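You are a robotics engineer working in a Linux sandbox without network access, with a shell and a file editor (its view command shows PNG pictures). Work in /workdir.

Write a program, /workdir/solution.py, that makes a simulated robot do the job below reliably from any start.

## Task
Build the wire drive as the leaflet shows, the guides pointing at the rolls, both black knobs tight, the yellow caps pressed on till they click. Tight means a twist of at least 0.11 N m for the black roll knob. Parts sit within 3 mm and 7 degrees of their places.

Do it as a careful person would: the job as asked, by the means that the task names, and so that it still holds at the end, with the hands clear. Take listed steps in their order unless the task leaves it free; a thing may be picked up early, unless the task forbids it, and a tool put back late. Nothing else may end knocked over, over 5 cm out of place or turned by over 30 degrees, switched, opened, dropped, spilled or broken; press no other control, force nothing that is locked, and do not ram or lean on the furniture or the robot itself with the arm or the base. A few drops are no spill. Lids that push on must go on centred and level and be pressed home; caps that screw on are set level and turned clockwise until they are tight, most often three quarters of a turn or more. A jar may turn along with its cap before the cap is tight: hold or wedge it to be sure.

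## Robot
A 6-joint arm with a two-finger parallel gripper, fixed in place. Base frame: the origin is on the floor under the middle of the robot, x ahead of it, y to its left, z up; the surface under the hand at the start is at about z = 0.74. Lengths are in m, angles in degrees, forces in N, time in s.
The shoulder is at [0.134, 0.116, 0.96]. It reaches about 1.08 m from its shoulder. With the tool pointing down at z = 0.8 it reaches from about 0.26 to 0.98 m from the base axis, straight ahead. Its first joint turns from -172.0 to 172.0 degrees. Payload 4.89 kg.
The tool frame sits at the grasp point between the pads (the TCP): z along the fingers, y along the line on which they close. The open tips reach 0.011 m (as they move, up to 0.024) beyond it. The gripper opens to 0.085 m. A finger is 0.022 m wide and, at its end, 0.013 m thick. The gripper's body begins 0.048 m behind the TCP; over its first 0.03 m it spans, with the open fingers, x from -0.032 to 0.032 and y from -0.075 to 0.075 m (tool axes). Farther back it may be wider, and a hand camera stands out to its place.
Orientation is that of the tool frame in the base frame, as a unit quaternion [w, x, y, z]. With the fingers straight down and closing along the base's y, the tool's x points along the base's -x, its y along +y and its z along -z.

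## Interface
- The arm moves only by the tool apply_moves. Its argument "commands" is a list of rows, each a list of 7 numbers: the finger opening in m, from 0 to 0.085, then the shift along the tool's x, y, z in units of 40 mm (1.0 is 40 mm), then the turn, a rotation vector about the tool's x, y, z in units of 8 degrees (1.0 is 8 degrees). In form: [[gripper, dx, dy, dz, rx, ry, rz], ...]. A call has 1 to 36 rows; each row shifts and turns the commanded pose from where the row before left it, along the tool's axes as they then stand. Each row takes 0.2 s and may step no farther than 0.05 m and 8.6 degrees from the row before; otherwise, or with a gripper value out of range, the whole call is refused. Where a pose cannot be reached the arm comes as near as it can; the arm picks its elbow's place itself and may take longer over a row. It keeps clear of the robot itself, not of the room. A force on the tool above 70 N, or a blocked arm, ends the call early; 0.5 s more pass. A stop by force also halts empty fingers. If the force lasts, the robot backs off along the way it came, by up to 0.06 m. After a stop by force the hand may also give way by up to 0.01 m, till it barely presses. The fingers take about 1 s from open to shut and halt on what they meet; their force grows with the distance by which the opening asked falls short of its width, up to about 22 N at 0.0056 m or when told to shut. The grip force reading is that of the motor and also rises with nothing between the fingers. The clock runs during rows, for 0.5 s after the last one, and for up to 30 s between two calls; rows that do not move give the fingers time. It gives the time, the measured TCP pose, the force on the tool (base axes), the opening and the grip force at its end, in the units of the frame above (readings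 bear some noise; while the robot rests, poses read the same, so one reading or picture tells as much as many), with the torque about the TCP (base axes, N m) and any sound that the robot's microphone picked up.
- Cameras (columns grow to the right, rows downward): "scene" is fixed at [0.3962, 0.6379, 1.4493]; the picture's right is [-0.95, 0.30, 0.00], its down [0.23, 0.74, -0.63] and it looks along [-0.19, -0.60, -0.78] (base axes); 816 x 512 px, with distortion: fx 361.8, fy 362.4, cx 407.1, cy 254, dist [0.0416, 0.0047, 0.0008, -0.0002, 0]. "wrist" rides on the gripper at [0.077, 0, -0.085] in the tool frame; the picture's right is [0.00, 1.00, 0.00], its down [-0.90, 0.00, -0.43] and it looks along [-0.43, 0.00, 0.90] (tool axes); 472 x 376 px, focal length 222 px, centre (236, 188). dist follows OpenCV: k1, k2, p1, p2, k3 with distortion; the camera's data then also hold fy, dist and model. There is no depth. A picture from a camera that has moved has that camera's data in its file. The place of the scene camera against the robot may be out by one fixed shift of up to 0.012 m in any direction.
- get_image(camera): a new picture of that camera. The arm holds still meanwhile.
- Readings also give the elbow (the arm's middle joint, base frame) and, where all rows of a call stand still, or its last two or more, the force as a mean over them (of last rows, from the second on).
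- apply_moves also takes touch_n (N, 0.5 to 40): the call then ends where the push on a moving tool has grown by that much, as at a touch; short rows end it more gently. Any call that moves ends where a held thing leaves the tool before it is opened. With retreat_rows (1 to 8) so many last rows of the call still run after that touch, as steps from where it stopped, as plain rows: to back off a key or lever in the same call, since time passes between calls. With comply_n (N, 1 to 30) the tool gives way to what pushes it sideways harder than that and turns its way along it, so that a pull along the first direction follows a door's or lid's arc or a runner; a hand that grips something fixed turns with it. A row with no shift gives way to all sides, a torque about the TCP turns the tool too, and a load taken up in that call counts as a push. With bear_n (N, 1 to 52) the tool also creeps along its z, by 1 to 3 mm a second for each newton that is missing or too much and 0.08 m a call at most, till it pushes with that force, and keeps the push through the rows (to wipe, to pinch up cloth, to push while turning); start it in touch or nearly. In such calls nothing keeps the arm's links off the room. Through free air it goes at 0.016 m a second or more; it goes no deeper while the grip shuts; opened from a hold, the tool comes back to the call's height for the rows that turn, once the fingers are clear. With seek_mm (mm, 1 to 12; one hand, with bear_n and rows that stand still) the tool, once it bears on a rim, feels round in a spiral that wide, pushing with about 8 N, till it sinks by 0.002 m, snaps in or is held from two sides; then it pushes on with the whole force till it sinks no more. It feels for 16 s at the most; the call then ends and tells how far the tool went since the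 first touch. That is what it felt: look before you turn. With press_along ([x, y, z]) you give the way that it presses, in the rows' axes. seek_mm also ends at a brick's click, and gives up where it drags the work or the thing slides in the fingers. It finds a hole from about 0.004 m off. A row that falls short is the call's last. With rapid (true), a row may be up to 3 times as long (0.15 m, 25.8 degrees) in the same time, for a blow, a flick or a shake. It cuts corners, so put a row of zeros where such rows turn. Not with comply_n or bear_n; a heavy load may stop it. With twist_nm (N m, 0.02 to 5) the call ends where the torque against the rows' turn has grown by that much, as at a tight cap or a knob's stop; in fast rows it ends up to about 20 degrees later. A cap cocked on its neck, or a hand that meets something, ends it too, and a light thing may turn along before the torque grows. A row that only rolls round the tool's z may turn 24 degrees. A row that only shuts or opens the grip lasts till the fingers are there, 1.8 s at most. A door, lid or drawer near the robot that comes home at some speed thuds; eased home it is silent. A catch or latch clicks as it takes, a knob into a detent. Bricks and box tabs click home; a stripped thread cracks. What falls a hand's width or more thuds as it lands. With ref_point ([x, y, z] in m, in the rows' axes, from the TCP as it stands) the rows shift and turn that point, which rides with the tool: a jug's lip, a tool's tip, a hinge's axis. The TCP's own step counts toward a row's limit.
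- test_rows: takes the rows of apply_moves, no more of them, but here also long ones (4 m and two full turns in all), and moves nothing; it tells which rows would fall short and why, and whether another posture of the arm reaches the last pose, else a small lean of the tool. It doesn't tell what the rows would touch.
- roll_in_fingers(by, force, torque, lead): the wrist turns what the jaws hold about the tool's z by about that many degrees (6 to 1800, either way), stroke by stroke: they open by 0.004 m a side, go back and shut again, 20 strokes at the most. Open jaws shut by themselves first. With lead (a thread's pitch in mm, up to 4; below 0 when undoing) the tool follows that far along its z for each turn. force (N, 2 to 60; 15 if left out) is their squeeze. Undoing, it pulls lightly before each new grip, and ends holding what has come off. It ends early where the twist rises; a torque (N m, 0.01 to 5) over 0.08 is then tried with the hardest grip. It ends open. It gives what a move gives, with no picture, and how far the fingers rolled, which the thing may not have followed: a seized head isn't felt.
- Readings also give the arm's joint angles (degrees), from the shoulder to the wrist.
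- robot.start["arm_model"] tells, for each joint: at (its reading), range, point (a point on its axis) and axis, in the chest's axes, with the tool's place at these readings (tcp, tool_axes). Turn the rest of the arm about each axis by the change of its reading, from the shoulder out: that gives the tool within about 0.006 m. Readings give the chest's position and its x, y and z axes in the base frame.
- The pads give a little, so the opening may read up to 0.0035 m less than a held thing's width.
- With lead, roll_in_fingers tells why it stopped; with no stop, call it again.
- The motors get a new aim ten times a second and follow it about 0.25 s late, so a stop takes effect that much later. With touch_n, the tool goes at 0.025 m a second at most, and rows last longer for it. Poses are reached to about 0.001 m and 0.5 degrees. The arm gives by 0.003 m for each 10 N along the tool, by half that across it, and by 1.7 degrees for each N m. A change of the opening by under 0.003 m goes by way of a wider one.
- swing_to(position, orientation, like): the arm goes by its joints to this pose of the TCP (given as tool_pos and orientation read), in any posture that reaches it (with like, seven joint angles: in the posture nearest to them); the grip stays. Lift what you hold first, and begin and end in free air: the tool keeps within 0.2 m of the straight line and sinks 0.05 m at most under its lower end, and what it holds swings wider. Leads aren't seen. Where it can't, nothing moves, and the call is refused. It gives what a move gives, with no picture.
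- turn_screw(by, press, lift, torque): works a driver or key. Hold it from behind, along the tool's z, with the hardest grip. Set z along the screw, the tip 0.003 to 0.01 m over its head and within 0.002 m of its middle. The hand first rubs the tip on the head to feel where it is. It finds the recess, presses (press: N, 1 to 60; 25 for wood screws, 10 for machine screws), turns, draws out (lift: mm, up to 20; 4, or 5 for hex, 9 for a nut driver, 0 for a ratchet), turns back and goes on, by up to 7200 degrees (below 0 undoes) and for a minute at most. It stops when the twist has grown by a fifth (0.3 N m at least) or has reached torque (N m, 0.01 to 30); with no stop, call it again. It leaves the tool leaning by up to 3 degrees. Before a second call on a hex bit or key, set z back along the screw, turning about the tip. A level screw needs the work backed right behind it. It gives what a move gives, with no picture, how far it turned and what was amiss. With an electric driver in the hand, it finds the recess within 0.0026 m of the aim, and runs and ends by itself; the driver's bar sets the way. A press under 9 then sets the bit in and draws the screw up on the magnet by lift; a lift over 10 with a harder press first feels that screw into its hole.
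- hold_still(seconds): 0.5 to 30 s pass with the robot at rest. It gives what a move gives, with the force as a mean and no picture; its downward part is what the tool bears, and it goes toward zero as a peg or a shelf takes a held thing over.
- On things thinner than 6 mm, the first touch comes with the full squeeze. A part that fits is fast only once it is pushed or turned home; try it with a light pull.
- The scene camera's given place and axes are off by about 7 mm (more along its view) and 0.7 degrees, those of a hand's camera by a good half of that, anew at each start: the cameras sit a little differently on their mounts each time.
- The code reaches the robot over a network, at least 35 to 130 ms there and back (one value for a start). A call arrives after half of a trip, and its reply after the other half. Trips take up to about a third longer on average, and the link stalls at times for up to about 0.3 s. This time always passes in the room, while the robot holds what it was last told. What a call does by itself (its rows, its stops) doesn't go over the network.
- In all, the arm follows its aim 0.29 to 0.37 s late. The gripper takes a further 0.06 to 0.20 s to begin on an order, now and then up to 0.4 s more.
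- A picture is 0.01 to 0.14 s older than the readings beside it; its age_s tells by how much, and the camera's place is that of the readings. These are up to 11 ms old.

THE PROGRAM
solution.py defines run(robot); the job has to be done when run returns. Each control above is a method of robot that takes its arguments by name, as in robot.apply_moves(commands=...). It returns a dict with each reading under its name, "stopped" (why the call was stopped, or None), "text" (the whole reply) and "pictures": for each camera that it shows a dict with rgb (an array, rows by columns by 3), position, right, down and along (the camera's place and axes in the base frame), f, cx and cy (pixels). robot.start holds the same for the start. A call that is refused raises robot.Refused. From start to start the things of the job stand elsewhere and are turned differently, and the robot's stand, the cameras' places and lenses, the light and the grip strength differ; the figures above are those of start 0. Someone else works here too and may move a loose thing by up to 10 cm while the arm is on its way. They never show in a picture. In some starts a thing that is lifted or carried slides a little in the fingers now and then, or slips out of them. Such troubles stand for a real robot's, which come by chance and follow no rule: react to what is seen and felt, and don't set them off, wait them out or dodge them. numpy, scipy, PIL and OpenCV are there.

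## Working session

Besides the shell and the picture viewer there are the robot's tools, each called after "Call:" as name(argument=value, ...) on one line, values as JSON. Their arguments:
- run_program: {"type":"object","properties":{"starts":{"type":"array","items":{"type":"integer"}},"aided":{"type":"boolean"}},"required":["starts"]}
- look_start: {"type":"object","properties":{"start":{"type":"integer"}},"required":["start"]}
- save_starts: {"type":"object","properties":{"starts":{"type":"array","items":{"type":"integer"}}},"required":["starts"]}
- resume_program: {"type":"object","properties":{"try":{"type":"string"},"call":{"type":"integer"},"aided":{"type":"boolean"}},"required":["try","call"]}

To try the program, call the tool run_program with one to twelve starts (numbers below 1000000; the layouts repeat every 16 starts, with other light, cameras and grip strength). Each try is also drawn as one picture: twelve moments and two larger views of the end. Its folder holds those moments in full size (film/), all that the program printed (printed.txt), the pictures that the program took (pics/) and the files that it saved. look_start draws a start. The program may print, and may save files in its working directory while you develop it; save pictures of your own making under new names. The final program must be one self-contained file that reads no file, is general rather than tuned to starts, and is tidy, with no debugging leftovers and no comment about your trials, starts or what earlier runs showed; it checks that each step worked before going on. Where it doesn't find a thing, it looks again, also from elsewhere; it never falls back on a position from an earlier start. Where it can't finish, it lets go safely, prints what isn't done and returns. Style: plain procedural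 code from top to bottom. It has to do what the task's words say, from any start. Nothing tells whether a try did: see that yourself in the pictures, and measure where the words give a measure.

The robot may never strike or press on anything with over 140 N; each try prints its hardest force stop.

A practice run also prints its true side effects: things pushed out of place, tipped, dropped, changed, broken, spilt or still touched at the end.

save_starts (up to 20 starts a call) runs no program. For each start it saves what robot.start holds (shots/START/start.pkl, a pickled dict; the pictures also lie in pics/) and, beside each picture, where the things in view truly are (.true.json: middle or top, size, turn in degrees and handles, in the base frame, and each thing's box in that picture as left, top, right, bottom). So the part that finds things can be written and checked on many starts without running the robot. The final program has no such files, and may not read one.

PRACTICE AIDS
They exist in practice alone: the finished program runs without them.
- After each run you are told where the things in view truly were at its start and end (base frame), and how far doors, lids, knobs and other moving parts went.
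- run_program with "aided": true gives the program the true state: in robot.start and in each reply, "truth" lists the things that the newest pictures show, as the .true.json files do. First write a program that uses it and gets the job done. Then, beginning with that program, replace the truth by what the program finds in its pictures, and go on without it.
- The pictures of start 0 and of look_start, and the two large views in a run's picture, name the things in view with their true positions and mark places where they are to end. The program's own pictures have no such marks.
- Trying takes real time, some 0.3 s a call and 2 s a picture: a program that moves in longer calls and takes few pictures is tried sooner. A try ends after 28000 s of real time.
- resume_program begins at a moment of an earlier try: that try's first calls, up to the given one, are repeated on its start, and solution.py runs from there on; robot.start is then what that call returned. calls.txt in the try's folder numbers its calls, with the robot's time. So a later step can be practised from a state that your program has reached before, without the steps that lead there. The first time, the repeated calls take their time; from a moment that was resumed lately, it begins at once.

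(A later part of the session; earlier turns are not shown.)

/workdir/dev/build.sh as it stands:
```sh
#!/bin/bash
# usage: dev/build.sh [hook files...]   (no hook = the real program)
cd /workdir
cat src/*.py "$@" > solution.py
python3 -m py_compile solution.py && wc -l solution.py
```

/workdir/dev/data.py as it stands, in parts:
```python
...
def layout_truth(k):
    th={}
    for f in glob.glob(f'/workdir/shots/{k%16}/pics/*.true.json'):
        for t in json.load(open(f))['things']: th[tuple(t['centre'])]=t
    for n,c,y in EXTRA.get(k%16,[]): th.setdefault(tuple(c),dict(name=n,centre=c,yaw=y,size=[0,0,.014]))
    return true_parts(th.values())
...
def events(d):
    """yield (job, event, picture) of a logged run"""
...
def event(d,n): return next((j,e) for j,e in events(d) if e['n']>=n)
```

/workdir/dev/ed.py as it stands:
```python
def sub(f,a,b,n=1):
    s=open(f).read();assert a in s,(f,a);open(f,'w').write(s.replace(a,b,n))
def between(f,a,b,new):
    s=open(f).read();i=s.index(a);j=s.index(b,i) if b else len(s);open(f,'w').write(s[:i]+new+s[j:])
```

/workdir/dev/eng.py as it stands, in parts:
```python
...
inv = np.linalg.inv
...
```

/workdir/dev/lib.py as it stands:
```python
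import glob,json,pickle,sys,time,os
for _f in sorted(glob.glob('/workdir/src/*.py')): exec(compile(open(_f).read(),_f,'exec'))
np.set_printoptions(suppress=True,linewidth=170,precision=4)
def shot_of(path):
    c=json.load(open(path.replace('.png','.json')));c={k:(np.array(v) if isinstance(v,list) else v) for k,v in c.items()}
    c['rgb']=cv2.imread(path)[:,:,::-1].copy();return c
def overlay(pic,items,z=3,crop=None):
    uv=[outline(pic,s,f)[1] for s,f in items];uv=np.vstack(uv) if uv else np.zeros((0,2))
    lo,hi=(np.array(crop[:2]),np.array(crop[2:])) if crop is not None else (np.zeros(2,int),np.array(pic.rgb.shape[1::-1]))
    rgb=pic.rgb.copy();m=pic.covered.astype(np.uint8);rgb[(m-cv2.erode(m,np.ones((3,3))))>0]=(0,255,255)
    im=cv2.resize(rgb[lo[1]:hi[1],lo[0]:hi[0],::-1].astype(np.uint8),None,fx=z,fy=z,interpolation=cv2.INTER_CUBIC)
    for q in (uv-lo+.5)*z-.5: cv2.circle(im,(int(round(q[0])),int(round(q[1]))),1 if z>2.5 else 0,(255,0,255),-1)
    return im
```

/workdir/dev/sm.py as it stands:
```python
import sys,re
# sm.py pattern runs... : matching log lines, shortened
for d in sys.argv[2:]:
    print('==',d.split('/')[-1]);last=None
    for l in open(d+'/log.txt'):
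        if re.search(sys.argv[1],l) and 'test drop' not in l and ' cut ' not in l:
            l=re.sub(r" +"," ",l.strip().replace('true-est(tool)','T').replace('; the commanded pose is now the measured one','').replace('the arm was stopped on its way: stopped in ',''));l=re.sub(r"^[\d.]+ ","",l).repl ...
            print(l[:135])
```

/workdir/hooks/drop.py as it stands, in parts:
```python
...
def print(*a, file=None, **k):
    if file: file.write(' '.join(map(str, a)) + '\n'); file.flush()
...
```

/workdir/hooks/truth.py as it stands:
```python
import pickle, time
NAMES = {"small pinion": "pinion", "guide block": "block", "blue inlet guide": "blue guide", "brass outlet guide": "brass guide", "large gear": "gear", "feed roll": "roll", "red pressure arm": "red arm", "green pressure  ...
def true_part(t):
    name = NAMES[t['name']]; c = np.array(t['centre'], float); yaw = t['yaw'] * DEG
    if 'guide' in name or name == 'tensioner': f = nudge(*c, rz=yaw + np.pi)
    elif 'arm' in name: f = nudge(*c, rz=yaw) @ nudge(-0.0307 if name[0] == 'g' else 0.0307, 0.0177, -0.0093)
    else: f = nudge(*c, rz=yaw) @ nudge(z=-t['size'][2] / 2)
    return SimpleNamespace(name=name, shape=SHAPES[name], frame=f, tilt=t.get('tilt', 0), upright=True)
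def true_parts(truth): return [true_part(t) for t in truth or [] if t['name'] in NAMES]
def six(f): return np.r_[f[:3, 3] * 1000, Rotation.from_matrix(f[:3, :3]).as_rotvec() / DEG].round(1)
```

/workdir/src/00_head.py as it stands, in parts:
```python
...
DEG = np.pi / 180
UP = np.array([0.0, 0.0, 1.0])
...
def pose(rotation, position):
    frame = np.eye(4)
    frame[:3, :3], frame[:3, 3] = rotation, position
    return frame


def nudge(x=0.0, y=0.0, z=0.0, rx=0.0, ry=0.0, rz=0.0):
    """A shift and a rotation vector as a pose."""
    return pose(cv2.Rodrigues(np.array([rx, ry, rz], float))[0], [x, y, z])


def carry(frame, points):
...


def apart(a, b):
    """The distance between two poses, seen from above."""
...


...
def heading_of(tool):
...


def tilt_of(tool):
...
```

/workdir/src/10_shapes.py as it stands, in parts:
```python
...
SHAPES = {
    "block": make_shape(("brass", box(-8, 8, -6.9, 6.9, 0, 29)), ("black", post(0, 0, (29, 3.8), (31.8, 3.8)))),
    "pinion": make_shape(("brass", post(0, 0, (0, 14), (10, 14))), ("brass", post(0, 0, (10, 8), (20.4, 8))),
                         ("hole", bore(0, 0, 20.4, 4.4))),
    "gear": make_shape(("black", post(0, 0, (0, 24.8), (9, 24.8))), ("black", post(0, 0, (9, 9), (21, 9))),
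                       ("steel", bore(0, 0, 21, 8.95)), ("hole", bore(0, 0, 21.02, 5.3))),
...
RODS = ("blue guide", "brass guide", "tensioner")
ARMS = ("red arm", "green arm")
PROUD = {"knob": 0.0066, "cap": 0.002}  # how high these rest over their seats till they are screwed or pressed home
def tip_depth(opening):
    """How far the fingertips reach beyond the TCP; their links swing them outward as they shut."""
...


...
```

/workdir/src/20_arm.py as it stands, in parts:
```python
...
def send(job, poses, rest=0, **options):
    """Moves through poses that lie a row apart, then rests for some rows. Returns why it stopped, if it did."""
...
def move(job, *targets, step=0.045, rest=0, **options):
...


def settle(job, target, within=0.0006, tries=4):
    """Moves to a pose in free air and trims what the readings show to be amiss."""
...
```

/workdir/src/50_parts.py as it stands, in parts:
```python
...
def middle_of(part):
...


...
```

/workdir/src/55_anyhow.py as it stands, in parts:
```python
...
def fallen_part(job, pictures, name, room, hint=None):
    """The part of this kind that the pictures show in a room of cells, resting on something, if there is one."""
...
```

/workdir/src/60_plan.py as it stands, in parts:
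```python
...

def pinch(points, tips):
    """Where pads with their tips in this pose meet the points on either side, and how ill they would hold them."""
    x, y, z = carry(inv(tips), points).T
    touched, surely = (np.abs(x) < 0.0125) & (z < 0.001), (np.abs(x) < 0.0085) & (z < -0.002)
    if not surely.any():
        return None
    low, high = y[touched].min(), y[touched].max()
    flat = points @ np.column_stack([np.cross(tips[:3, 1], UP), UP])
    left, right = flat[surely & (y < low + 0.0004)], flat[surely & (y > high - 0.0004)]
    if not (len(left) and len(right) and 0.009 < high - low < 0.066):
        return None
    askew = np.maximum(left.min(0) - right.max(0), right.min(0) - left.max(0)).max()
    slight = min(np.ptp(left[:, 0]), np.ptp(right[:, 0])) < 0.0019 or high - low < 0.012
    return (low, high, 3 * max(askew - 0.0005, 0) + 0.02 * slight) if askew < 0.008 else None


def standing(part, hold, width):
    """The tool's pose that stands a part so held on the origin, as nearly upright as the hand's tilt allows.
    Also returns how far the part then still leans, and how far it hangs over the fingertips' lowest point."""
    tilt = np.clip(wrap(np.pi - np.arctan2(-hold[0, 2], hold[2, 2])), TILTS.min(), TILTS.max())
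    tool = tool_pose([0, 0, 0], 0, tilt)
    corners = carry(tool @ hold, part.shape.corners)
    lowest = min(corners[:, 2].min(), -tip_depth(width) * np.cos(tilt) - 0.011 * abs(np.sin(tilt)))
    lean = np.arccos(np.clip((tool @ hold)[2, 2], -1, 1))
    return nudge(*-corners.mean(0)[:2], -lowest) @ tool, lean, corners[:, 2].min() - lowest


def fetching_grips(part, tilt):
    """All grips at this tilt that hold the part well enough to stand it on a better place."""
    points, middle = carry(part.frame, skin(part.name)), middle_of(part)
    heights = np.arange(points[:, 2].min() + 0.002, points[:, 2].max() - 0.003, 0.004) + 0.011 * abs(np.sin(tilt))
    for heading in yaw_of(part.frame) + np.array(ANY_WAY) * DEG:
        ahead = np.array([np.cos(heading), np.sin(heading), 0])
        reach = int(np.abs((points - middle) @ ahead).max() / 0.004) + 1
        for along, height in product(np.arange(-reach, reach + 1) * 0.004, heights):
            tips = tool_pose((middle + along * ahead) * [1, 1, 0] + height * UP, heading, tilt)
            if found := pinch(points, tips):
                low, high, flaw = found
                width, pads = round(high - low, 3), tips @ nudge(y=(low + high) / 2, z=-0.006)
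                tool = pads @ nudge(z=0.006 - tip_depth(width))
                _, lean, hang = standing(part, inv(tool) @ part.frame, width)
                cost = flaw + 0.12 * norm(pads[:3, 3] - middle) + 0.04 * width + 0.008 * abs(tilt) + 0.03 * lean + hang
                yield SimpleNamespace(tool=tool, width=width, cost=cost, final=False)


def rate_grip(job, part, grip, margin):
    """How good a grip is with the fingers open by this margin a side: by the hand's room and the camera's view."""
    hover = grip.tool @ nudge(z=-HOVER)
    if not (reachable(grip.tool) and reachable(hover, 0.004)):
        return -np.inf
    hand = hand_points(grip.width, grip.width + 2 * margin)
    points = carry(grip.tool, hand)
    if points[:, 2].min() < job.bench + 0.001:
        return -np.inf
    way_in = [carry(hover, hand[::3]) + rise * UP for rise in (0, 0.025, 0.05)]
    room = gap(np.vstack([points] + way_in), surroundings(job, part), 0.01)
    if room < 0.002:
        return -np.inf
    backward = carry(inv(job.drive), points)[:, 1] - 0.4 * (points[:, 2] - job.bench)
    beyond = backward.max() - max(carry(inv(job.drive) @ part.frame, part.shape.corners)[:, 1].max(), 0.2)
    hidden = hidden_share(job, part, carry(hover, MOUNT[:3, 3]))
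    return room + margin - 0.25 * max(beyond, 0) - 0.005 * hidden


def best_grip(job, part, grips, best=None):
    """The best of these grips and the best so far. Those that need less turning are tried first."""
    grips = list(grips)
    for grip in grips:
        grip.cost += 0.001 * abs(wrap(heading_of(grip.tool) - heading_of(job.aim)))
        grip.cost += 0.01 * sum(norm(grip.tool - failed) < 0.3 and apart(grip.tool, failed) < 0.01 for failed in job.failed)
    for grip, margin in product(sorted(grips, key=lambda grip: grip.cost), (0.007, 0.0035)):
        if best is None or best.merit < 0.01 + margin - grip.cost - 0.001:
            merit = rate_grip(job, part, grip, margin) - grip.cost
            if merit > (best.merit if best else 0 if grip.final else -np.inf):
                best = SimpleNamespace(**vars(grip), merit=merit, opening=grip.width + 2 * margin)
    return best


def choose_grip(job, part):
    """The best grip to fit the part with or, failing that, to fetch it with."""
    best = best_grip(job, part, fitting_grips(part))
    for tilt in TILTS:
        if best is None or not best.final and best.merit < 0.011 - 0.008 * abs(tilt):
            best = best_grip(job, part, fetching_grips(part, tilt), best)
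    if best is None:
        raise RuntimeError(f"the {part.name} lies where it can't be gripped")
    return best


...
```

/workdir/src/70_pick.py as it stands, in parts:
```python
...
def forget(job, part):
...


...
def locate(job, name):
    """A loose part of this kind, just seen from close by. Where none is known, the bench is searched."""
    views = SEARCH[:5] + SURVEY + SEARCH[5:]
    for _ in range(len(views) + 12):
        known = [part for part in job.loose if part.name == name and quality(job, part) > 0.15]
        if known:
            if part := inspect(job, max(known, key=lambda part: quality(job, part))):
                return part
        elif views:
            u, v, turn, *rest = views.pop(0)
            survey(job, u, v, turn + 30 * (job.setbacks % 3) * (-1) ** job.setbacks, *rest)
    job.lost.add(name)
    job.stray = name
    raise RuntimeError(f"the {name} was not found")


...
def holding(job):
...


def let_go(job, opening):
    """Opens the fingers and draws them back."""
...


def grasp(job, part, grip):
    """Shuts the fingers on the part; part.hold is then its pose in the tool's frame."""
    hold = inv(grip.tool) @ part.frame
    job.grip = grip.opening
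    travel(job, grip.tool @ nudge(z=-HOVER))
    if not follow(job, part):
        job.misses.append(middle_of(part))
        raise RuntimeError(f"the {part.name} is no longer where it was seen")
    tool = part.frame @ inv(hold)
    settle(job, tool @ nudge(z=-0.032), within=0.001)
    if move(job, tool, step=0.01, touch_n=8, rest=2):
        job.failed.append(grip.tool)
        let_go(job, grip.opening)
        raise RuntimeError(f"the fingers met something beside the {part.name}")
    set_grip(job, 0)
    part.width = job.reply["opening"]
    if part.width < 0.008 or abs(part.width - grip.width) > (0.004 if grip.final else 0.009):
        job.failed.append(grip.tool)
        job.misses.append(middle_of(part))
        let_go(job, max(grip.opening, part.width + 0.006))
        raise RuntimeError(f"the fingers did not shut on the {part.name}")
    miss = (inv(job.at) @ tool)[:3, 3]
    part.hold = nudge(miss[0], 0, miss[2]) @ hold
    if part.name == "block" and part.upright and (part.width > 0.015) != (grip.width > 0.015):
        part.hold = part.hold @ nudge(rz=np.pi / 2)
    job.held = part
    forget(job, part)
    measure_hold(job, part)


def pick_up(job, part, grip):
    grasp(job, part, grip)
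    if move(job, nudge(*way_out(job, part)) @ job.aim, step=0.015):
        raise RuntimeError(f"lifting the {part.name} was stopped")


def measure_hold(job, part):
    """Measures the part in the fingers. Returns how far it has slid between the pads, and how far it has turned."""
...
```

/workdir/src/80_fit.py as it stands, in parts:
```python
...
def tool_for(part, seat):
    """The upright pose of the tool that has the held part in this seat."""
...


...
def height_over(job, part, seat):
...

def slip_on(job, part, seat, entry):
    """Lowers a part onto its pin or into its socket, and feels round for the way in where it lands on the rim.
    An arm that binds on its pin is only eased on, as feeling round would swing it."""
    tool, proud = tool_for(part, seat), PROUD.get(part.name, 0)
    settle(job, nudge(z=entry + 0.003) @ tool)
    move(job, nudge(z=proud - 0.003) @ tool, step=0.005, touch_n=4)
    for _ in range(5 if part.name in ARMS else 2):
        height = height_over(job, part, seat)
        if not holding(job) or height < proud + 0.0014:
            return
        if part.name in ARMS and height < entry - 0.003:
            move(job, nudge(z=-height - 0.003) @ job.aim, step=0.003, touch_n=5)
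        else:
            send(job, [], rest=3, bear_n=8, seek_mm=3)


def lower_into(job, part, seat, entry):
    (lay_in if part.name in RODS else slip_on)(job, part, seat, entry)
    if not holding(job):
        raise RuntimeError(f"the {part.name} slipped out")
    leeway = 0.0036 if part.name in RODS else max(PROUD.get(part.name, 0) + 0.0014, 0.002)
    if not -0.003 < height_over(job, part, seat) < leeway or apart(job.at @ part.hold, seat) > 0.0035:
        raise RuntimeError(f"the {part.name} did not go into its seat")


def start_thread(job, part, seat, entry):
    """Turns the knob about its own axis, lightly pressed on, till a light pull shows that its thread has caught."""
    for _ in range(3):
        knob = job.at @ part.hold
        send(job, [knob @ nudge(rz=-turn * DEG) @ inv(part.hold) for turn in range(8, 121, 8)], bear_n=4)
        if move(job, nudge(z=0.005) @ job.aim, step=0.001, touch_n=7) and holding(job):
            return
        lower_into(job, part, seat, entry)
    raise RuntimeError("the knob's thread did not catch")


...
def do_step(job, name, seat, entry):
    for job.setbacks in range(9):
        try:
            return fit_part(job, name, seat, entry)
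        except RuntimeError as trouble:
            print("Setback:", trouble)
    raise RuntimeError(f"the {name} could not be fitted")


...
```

View /workdir/v/a.png

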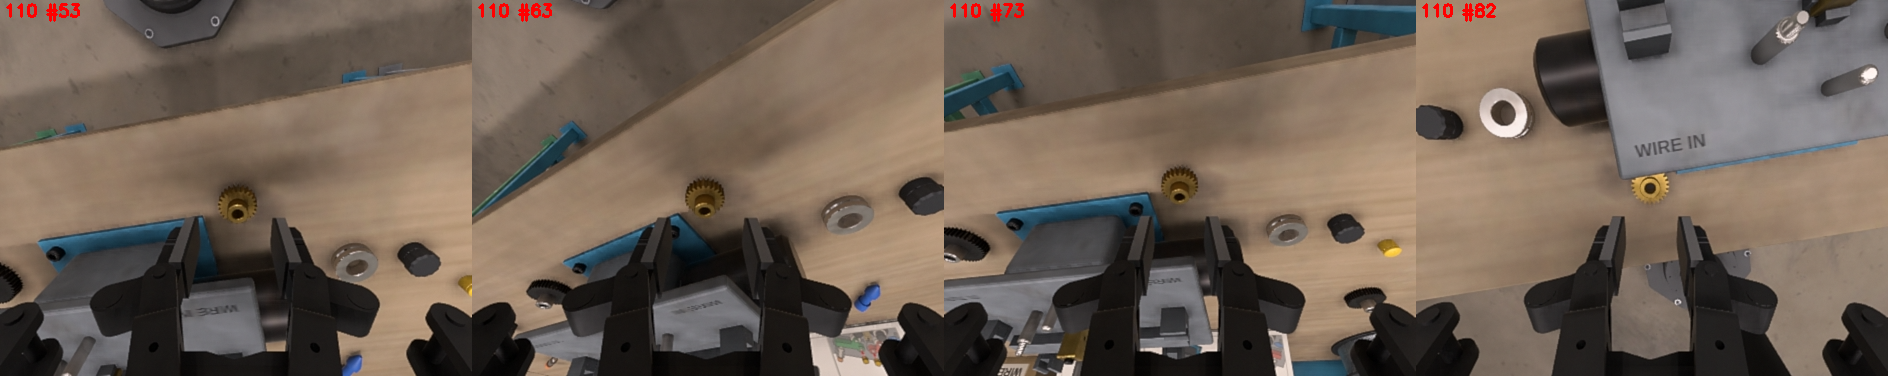

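```bash
cd /workdir && for s in runs/021_* runs/020_start9[1-8]; do awk -v s=${s: -3} '/inspect (red|green) arm/{on=1} /inspect tens|inspect cap/{on=0} on&&/hold slid/{h=$0; t=""} on&&/touch_n|seek/{match($0,/uv \[[^]]*\]/); u=substr($0,RSTART+4,RLENGTH-5); n=split(u,a," "); match($0,/F \[[^]]*\]/); t=t" "a[n] (t==""?substr($0,RSTART+2,RLENGTH-2):"") ($0~/seek/?"s":"")} on&&/lowered|did not go/{match(h,/\(tool\) \[[^]]*\]/); print s, substr(h,RSTART+6,RLENGTH-6), t, "=>", ($0~/lowered/?"ok":"FAIL")}' $s/log.txt; done | sed -E 's/ +/ /g' | grep -E "\. [0-9]|FAIL|\] [0-9]+\." | cut -c1-140; for s in runs/021_*; do grep -c "SEAT .* arm" $s/log.txt; done | tr '\n' ' '
```

```text
100 [ 0.7 -0.1 1.4] 54.[-0.5, -0.8, -1.3] 50. 46. 41. 39. 38. => ok
100 [-1.8 -0.6 1.2] 62.[-0.1, 0.2, -0.7] 38.s => ok
101 [ 0. -0.4 0.1] 37.[0.6, -0.6, -0.4] => ok
101 [-0.6 0.1 0.9] 37.[-0.9, -0.5, 0.1] => ok
102 [-1.5 0.1 0.3] 37.[0.2, -0.5, 0.4] => ok
102 [ 0.9 -0.9 1. ] 38.[0.3, -0.5, 0.2] => ok
103 [-1.3 -0. 0.5] 38.[0.7, 0.6, 0.5] => ok
103 [-0.1 -0.6 0.8] 38.[-0.2, 0.0, -0.3] 38. 38. 38. 38. 38. => ok
104 [-2.3 0.7 1.3] 37.[-0.9, 0.5, 0.1] 37. 37. 37. 37. 37. => ok
104 [-0.4 -0.9 1.3] 37.[0.2, -0.4, 0.6] => ok
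105 [-0.3 -0.8 0.9] 48.[0.1, -0.2, -1.2] 48. 48. 47. 47. 47. => FAIL
105 [-0.6 -0.2 0.1] 61.[0.1, 0.3, -1.8] 36.s => ok
105 [-0.3 0.4 0.6] 37.[-0.1, 0.0, 0.5] => ok
106 [ 1.1 1.2 -0.3] 37.[0.8, -0.4, 0.1] => ok
106 [-2.2 -0.4 1. ] 36.[-0.3, -0.5, -0.3] => ok
107 [-0.5 1.5 -0. ] 38.[-0.5, -0.2, 0.7] => ok
107 [-0.5 -1.5 0.4] 60.[1.2, -0.4, 0.1] 37.s => ok
108 [0.5 0.6 0.5] 38.[0.0, 0.1, 1.0] => ok
108 [-1.8 -0. 0.8] 62.[0.0, -0.1, 0.7] 37.s => ok
109 [-0.7 1.4 0.4] 63.[0.2, -0.5, -0.7] 38.s => ok
109 [-1.3 -0.9 0.3] 49.[-0.8, 0.7, -0.7] 48. 48. 48. 47. 47. => FAIL
109 [-1.3 -1.1 0.5] 62.[-0.1, 0.2, -1.5] 42.s 42. 42. 42. 42. => FAIL
109 [-1.1 -1.3 1.1] 63.[0.5, 0.6, -1.0] 38.s 38. 38. 38. 38. => ok
t99 [-2.5 0.5 -0. ] 37.[-0.1, -0.7, -0.4] => ok
t99 [0.3 0.1 0.5] 63.[-0.5, -0.1, -0.5] 39.s => ok
t92 [-1. -0.5 0.2] 39.[-0.2, 1.1, 0.9] => ok
t93 [-0.9 -0.3 0.8] 39.[-0.5, 0.9, 0.8] => ok
t93 [ 0.2 0.2 -0.4] 40.[-2.9, 2.2, 1.7] => ok
t94 [-0.1 1.2 0.6] 60.[-1.4, -3.5, -2.8] 37.s => ok
t94 [-0.7 -1.9 0.1] 64.[1.5, -0.2, -1.0] 38.s => ok
t96 [-1.4 0.8 0.3] 62.[-0.4, 0.5, -1.8] 37.s => ok
t96 [-0.2 -1.1 1.5] 37.[-0.8, 0.4, 0.7] 37. 37. 37. 37. 37. => ok
t97 [-0.1 0.2 1. ] 44.[0.1, -0.4, -1.7] 40. 39. 39. 39. 39. => ok
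t98 [-0.1 -0.7 1.2] 38.[0.7, -0.4, 0.4] => ok
t98 [-0.8 0.3 0.8] 54.[0.1, 4.9, -0.9] 48. 48. 48. 47. 47. => FAIL
t98 [-1.3 0.5 0.5] 60.[-0.4, 0.5, -1.9] 37.s => ok
3 2 2 2 2 2 2 2 2 2 0 2 
```

```bash
cd /workdir && grep -h -E "SEAT|FINAL" runs/021_*/log.txt | python3 -c "
import sys,re,collections
d=collections.defaultdict(list)
for l in sys.stdin:
    m=re.search(r'(SEAT|FINAL) (.*) (True|False) s([\d.]+) mm([\d.]+)',l);d[m[1],m[2]].append((float(m[4]),float(m[5])))
    if m[3]=='False':print(l.strip()[:150])
for k,v in d.items(): print(k,len(v),'smin',sorted(x[0] for x in v)[:2],'mm max',sorted(x[1] for x in v)[-3:])
"; python3 dev/sm.py '!!|EXAM|STRAY|FETCH|put down' runs/021_start102 runs/021_start104 runs/021_start106 runs/021_start108 runs/021_start109
```

```text
910.3 #329   SEAT green arm False s0.55 mm4.8 [ 1.5 -0.1 -2.6  0.2] true-est(tool) [ 0.7 -0.5 -0.1] dyaw 0 tilt=0
('SEAT', 'block') 12 smin [0.46, 0.48] mm max [1.3, 1.3, 1.4]
('SEAT', 'pinion') 11 smin [0.29, 0.34] mm max [1.5, 1.6, 1.6]
('SEAT', 'gear') 22 smin [0.54, 0.55] mm max [1.2, 1.3, 1.4]
('SEAT', 'roll') 22 smin [0.65, 0.69] mm max [1.8, 1.8, 2.1]
('SEAT', 'blue guide') 11 smin [0.41, 0.47] mm max [1.2, 1.5, 1.6]
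('SEAT', 'brass guide') 11 smin [0.45, 0.47] mm max [1.6, 1.6, 1.7]
('SEAT', 'red arm') 11 smin [0.46, 0.48] mm max [2.0, 2.2, 2.4]
('SEAT', 'green arm') 12 smin [0.44, 0.49] mm max [1.9, 1.9, 4.8]
('SEAT', 'tensioner') 22 smin [0.47, 0.48] mm max [2.4, 2.4, 2.4]
('FINAL', 'blue guide') 11 smin [0.45, 0.45] mm max [1.3, 1.4, 1.4]
('FINAL', 'brass guide') 11 smin [0.41, 0.45] mm max [1.4, 1.5, 1.7]
('FINAL', 'red arm') 11 smin [0.51, 0.53] mm max [1.1, 1.3, 1.6]
('FINAL', 'green arm') 11 smin [0.52, 0.52] mm max [1.2, 1.2, 1.8]
('FINAL', 'tensioner') 22 smin [0.4, 0.41] mm max [1.8, 1.9, 2.5]
== 021_start102
#30 grip FETCH lean0 t0 w16 o30 m12
#41 put down [-200 30 -56]
#69 !! bring_over row 1: the held thing left the tool
#82 EXAM pinion True True [-290 39 -62] s0.65 sc0.91 lean0 T [-0.5 -0.6 0.7] dyaw 0 tilt=0
#96 !! lower_into the pinion did not go into its seat
#101 put down [-200 31 -60]
#111 EXAM pinion True True [-202 31 -62] s0.64 sc0.93 lean0 T [-0.2 -0.4 0.6] dyaw 0 tilt=0
#128 grip FETCH lean0 t15 w49 o63 m13
#141 put down [-231 30 -62]
#230 grip FETCH lean0 t0 w14 o28 m15
#241 put down [199 150 -65]
#368 !! bring_over row 16: the held thing left the tool
#381 EXAM tensioner True True [391 98 -65] s0.59 sc0.86 lean0 T [-0.8 0.9 0.8] dyaw -1 tilt=0
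#412 EXAM tensioner True True [256 44 -65] s0.56 sc0.86 lean0 T [-1.1 0.3 -0.1] dyaw 0 tilt=170
#440 !! bring_over row 10: the held thing left the tool
#453 EXAM cap True True [-322 124 -66] s0.69 sc0.97 lean0 T [-1.4 0.5 -0.6] dyaw 0 tilt=0
#483 EXAM cap True True [449 60 -66] s0.71 sc0.98 lean0 T [-1 0.8 -0.7] dyaw 0 tilt=0
== 021_start104
#89 grip FETCH lean0 t15 w49 o63 m13
#100 put down [-230 30 -62]
#176 grip FETCH lean0 t30 w56 o70 m7
#189 put down [292 59 -65]
#297 grip FETCH lean0 t0 w28 o42 m13
#309 put down [210 8 -63]
#329 !! fit_part the green arm does not seem to be in its seat
#341 STRAY green arm True False [46 46 19] s0.60 sc0.81 lean0 T [0.4 -0.6 -0.7] dyaw 0 tilt=0
#375 grip FETCH lean0 t0 w14 o28 m13
#387 put down [201 64 -64]
== 021_start106
#113 !! bring_over row 7: the held thing left the tool
#126 EXAM roll True True [-302 -53 -66] s0.75 sc0.86 lean0 T [-0.2 0.9 0.2] dyaw 0 tilt=0
#128 !! grasp the roll is no longer where it was seen
#138 EXAM roll True True [293 16 -66] s0.78 sc0.94 lean0 T [1.3 -0.1 -0.1] dyaw 0 tilt=0
#167 EXAM roll False None [-302 -53 -66] s0.01 sc-0.10 lean0
#177 EXAM roll True True [-220 -34 -66] s0.76 sc0.92 lean0 T [0.1 0.5 0.1] dyaw 0 tilt=0
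#195 grip FETCH lean0 t0 w14 o28 m16
#209 put down [-229 58 -65]
#335 grip FETCH lean0 t0 w19 o33 m11
#346 put down [202 127 -63]
== 021_start108
#55 !! bring_over the pinion has slid in the fingers
#60 put down [-200 1 -62]
#200 grip FETCH lean0 t15 w25 o39 m14
#212 put down [-231 -1 -64]
== 021_start109
#146 !! bring_over row 13: the held thing left the tool
#159 EXAM blue guide True True [-167 46 -65] s0.62 sc0.93 lean0 T [0.2 1.2 -1.3] dyaw -0 tilt=51
#159 grip FETCH lean0 t0 w14 o28 m12
#173 put down [-200 -0 -65]
#183 EXAM blue guide True True [-199 -0 -65] s0.63 sc0.98 lean0 T [0.6 1.5 -0.4] dyaw 1 tilt=60
#339 !! lower_into the green arm did not go into its seat
#344 put down [211 80 -62]
#363 !! lower_into the green arm did not go into its seat
#368 put down [210 80 -62]
```

```bash
cd /workdir && cat > /tmp/e.py <<'E'
exec(open('dev/ed.py').read())
between('src/60_plan.py','def pinch(points, tips):','def standing(','''def pinch(points, tips):
    """Where pads with their tips in this pose meet the points on either side, and how ill they would hold them."""
    x, y, z = carry(inv(tips), points).T
    touched, surely = (np.abs(x) < 0.0125) & (z < 0.001), (np.abs(x) < 0.0085) & (z < -0.002)
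    if not surely.any():
        return None
    low, high = y[touched].min(), y[touched].max()
    contacts = surely & (y < low + 0.0004), surely & (y > high - 0.0004)
    if not (contacts[0].any() and contacts[1].any() and 0.009 < high - low < 0.066):
        return None
    left, right = (points[contact] @ np.column_stack([np.cross(tips[:3, 1], UP), UP]) for contact in contacts)
    askew = np.maximum(left.min(0) - right.max(0), right.min(0) - left.max(0)).max()
    slight = min(np.ptp(left[:, 0]), np.ptp(right[:, 0])) < 0.0019 or high - low < 0.012
    shallow = max(0.006 + max(z[contact].min() for contact in contacts), 0)
    return (low, high, 3 * max(askew - 0.0005, 0) + 0.02 * slight + 3 * shallow) if askew < 0.008 else None


''')
sub('src/60_plan.py','''points[:, 2].max() - 0.003, 0.004) + 0.011''','''points[:, 2].max() - 0.003, 0.0025) + 0.011''')
sub('src/60_plan.py','''    if room < 0.002:
''','''    if room < 0.002 - 0.0004 * job.setbacks:
''')
sub('src/60_plan.py','(0.007, 0.0035)):','(0.007, 0.0035, 0.002)):')
sub('src/70_pick.py','''    job.lost.add(name)
    job.stray = name
    raise''','''    job.lost.add(name)
    job.stray, job.misses = name, []
    raise''')
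between('src/70_pick.py','''    part.width = job.reply["opening"]
    if part.width < 0.008''','def pick_up(','''    part.width, miss = job.reply["opening"], (inv(job.at) @ tool)[:3, 3]
    part.hold = nudge(miss[0], 0, miss[2]) @ hold
    if part.name == "block" and part.upright and (part.width > 0.015) != (grip.width > 0.015):
        part.hold = part.hold @ nudge(rz=np.pi / 2)
    measure_hold(job, part)
    as_planned = abs(part.width - grip.width) < (0.004 if grip.final else 0.009)
    if part.width < 0.008 or not as_planned and (grip.final or part.support < 0.3):
        job.failed.append(grip.tool)
        job.misses.append(middle_of(part))
        let_go(job, max(grip.opening, part.width + 0.006))
        raise RuntimeError(f"the fingers did not shut on the {part.name}")
    job.held = part
    forget(job, part)


''')
between('src/80_fit.py','def slip_on(','def start_thread','''def slip_on(job, part, seat, entry):
    """Lowers a part onto its pin or into its socket, and feels round for the way in where it lands on the rim.
    An arm that binds on its pin is only eased on, as feeling round would swing it."""
    tool, proud = tool_for(part, seat), PROUD.get(part.name, 0)
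    settle(job, nudge(z=entry + 0.003) @ tool)
    move(job, nudge(z=proud - 0.003) @ tool, step=0.005, touch_n=4)
    for _ in range(5 if part.name in ARMS else 2):
        height = height_over(job, part, seat)
        if not holding(job) or height < proud + (0.0022 if part.name in ARMS else 0.0014):
            return
        if part.name in ARMS and height < entry - 0.003:
            move(job, nudge(z=-height - 0.003) @ job.aim, step=0.003, touch_n=5)
        else:
            send(job, [], rest=3, bear_n=8, seek_mm=3)


def hang_on(job, part, seat, entry):
    """Slips an arm on swung outward, so that its roller passes the feed roll, and then swings it in."""
    slip_on(job, part, seat @ nudge(rz=4.5 * DEG * np.sign(part.shape.middle[0])), entry)
    move(job, tool_for(part, pose(seat[:3, :3], (job.at @ part.hold)[:3, 3])), rest=2)


def lower_into(job, part, seat, entry):
    (lay_in if part.name in RODS else hang_on if part.name in ARMS else slip_on)(job, part, seat, entry)
    if not holding(job):
        raise RuntimeError(f"the {part.name} slipped out")
    leeway = 0.0036 if part.name in RODS + ARMS else max(PROUD.get(part.name, 0) + 0.0014, 0.002)
    if not -0.003 < height_over(job, part, seat) < leeway or apart(job.at @ part.hold, seat) > 0.0035:
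        raise RuntimeError(f"the {part.name} did not go into its seat")


''')
sub('src/80_fit.py','in range(9):','in range(12):')
E
python3 /tmp/e.py; cat > /tmp/t.py <<'E'
exec(open('/workdir/dev/data.py').read())
for run,n,name in (('runs/021_start110',51,'pinion'),('runs/021_start104',176,'blue guide'),('runs/021_start104',176,'brass guide'),('runs/021_start104',89,'gear'),('runs/021_start108',200,'knob'),('runs/021_start102',30,'block')):
    job,e=event(run,n);job.aim=job.at;job.setbacks=0;job.loose=layout_truth(job.k);T=true_parts(e['truth'])
    c=[p for p in T if p.name==name]
    if not c: continue
    p=min(c,key=lambda p:apart(p.frame,job.at));job.loose=[q for q in T if q is not p]
    t=time.time();g=choose_grip(job,p);tips=g.tool@nudge(z=tip_depth(g.width));d=tips[:3,3]-middle_of(p)*[1,1,0]-job.bench*UP;h=heading_of(tips)
    print(run[-3:],name,g.final,f"t{tilt_of(g.tool)/DEG:.0f} w{g.width*1000:.0f} o{g.opening*1000:.0f} m{g.merit*1000:.0f} cost{g.cost*1000:.1f}",(np.array([d@[np.cos(h),np.sin(h),0],d@[-np.sin(h),np.cos(h),0],d[2]])*1000).round(1),f"{time.time()-t:.0f}s")
E
OMP_NUM_THREADS=1 python3 /tmp/t.py
```

```text
110 pinion False t0 w16 o30 m11 cost2.2 [-8.   0.  11.3] 5sTraceback (most recent call last):
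  File "/tmp/t.py", line 7, in <module>
    t=time.time();g=choose_grip(job,p);tips=g.tool@nudge(z=tip_depth(g.width));d=tips[:3,3]-middle_of(p)*[1,1,0]-job.bench*UP;h=heading_of(tips)
                    ~~~~~~~~~~~^^^^^^^
  File "/workdir/src/60_plan.py", line 161, in choose_grip
    raise RuntimeError(f"the {part.name} lies where it can't be gripped")
RuntimeError: the blue guide lies where it can't be gripped
```

```bash
cd /workdir && cat > /tmp/e.py <<'E'
exec(open('dev/ed.py').read())
sub('src/60_plan.py','''    shallow = max(0.006 + max(z[contact].min() for contact in contacts), 0)
    return (low, high, 3 * max(askew - 0.0005, 0) + 0.02 * slight + 3 * shallow) if askew < 0.008 else None
''','''    at_edge = max(3 * max(0.006 + z[contact].min(), 0) + max(np.abs(x[contact]).min() - 0.005, 0) for contact in contacts)
    return (low, high, 3 * max(askew - 0.0005, 0) + 0.02 * slight + at_edge) if askew < 0.008 else None
''')
E
python3 /tmp/e.py; sed -i "s/('runs\/021_start104',176,'blue guide'),//" /tmp/t.py; OMP_NUM_THREADS=1 python3 /tmp/t.py; grep -B1 "FETCH lean0 t30 w56" runs/021_start104/log.txt | cut -c1-150
```

```text
110 pinion False t0 w16 o30 m10 cost3.3 [-8.   0.  11.3] 7s
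104 brass guide False t30 w57 o71 m5 cost11.9 [ 4.  -0.4  7.6] 4s
104 gear False t15 w18 o32 m13 cost4.1 [ 0.   0.  14.7] 4s
108 knob False t15 w25 o39 m14 cost3.4 [0.  0.  4.2] 3s
102 block True t0 w16 o20 m4 cost0.2 [ 0.   0.  11.2] 0s
 328.1 #176 inspect brass guide [288. 279.] f0.65 s0.67 c0.00 v1.00 q11.5 -> brass guide [288. 280.] f0.67 s0.60 c0.00 v1.00 q11.5 true-est(tool) [ 0.
 328.1 #176   grip FETCH lean0 t30 w56 o70 m7
```

```bash
cd /workdir && cat > /tmp/e.py <<'E'
exec(open('dev/ed.py').read())
sub('src/60_plan.py','max(np.abs(x[contact]).min() - 0.005, 0)','max(abs(x[contact].mean()) - 0.005, 0)')
sub('src/60_plan.py','''    for grip, margin in product(sorted(grips, key=lambda grip: grip.cost), (0.007, 0.0035, 0.002)):''','''    margins = (0.007, 0.0035, 0.002) if job.setbacks > 1 else (0.007, 0.0035)
    for grip, margin in product(sorted(grips, key=lambda grip: grip.cost), margins):''')
E
python3 /tmp/e.py; OMP_NUM_THREADS=1 python3 /tmp/t.py; cat > /tmp/t2.py <<'E'
exec(open('/workdir/dev/data.py').read())
for run,name in (('runs/020_start93','cap'),('runs/020_start94','knob')):
    for job,e in events(run):
        if e.get('stray')==name and e['count']==6:
            job.loose=[SimpleNamespace(name=n,shape=SHAPES[n],frame=f) for n,f in e['loose']];job.aim=job.at
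            E=[x for x in events(run) if x[1]['n']<=e['n']][-6:];pics=[x[1]['pic']() for x in E]
            for p,o in zip(pics,job.views):p.before=o
            part=fallen_part(job,pics,name,e['room'])
            if not part: print('none');continue
            print(run,e['n'],(carry(inv(job.drive),middle_of(part))*1000).round(),round(np.arccos(part.frame[2,2])/DEG))
            for job.setbacks in (1,3,6,9):
                t=time.time()
                try: g=choose_grip(job,part);print(job.setbacks,f"t{tilt_of(g.tool)/DEG:.0f} w{g.width*1000:.0f} o{g.opening*1000:.0f} m{g.merit*1000:.0f} cost{g.cost*1000:.1f} {time.time()-t:.0f}s")
                except RuntimeError as x: print(job.setbacks,x,f"{time.time()-t:.0f}s")
            break
E
OMP_NUM_THREADS=1 python3 /tmp/t2.py
```

```text
110 pinion False t0 w16 o30 m9 cost4.7 [-8.   0.  11.3] 8s
104 brass guide False t30 w57 o71 m5 cost12.4 [ 4.  -0.4  7.6] 5s
104 gear False t15 w18 o32 m13 cost4.1 [ 0.   0.  14.7] 4s
108 knob False t15 w25 o39 m14 cost3.4 [0.  0.  4.2] 3s
102 block False t0 w16 o30 m12 cost1.8 [ 8.  -0.   8.7] 3s
runs/020_start93 649 [68.  3.  7.] 72
1 the cap lies where it can't be gripped 35s
3 the cap lies where it can't be gripped 63s
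6 the cap lies where it can't be gripped 66s
9 the cap lies where it can't be gripped 62s
runs/020_start94 406 [-23.  32.  13.] 89
1 t0 w25 o39 m-43 cost52.8 29s
3 t0 w25 o39 m-43 cost52.8 33s
6 t0 w25 o39 m-18 cost25.2 11s
9 t0 w25 o39 m-17 cost22.2 9s
```

```bash
cd /workdir && sed -i 's/best.merit < 0.011 - 0.008/best.merit < 0.013 - 0.008/' src/60_plan.py && dev/build.sh hooks/truth.py hooks/log.py
```

```text
1754 solution.py
```

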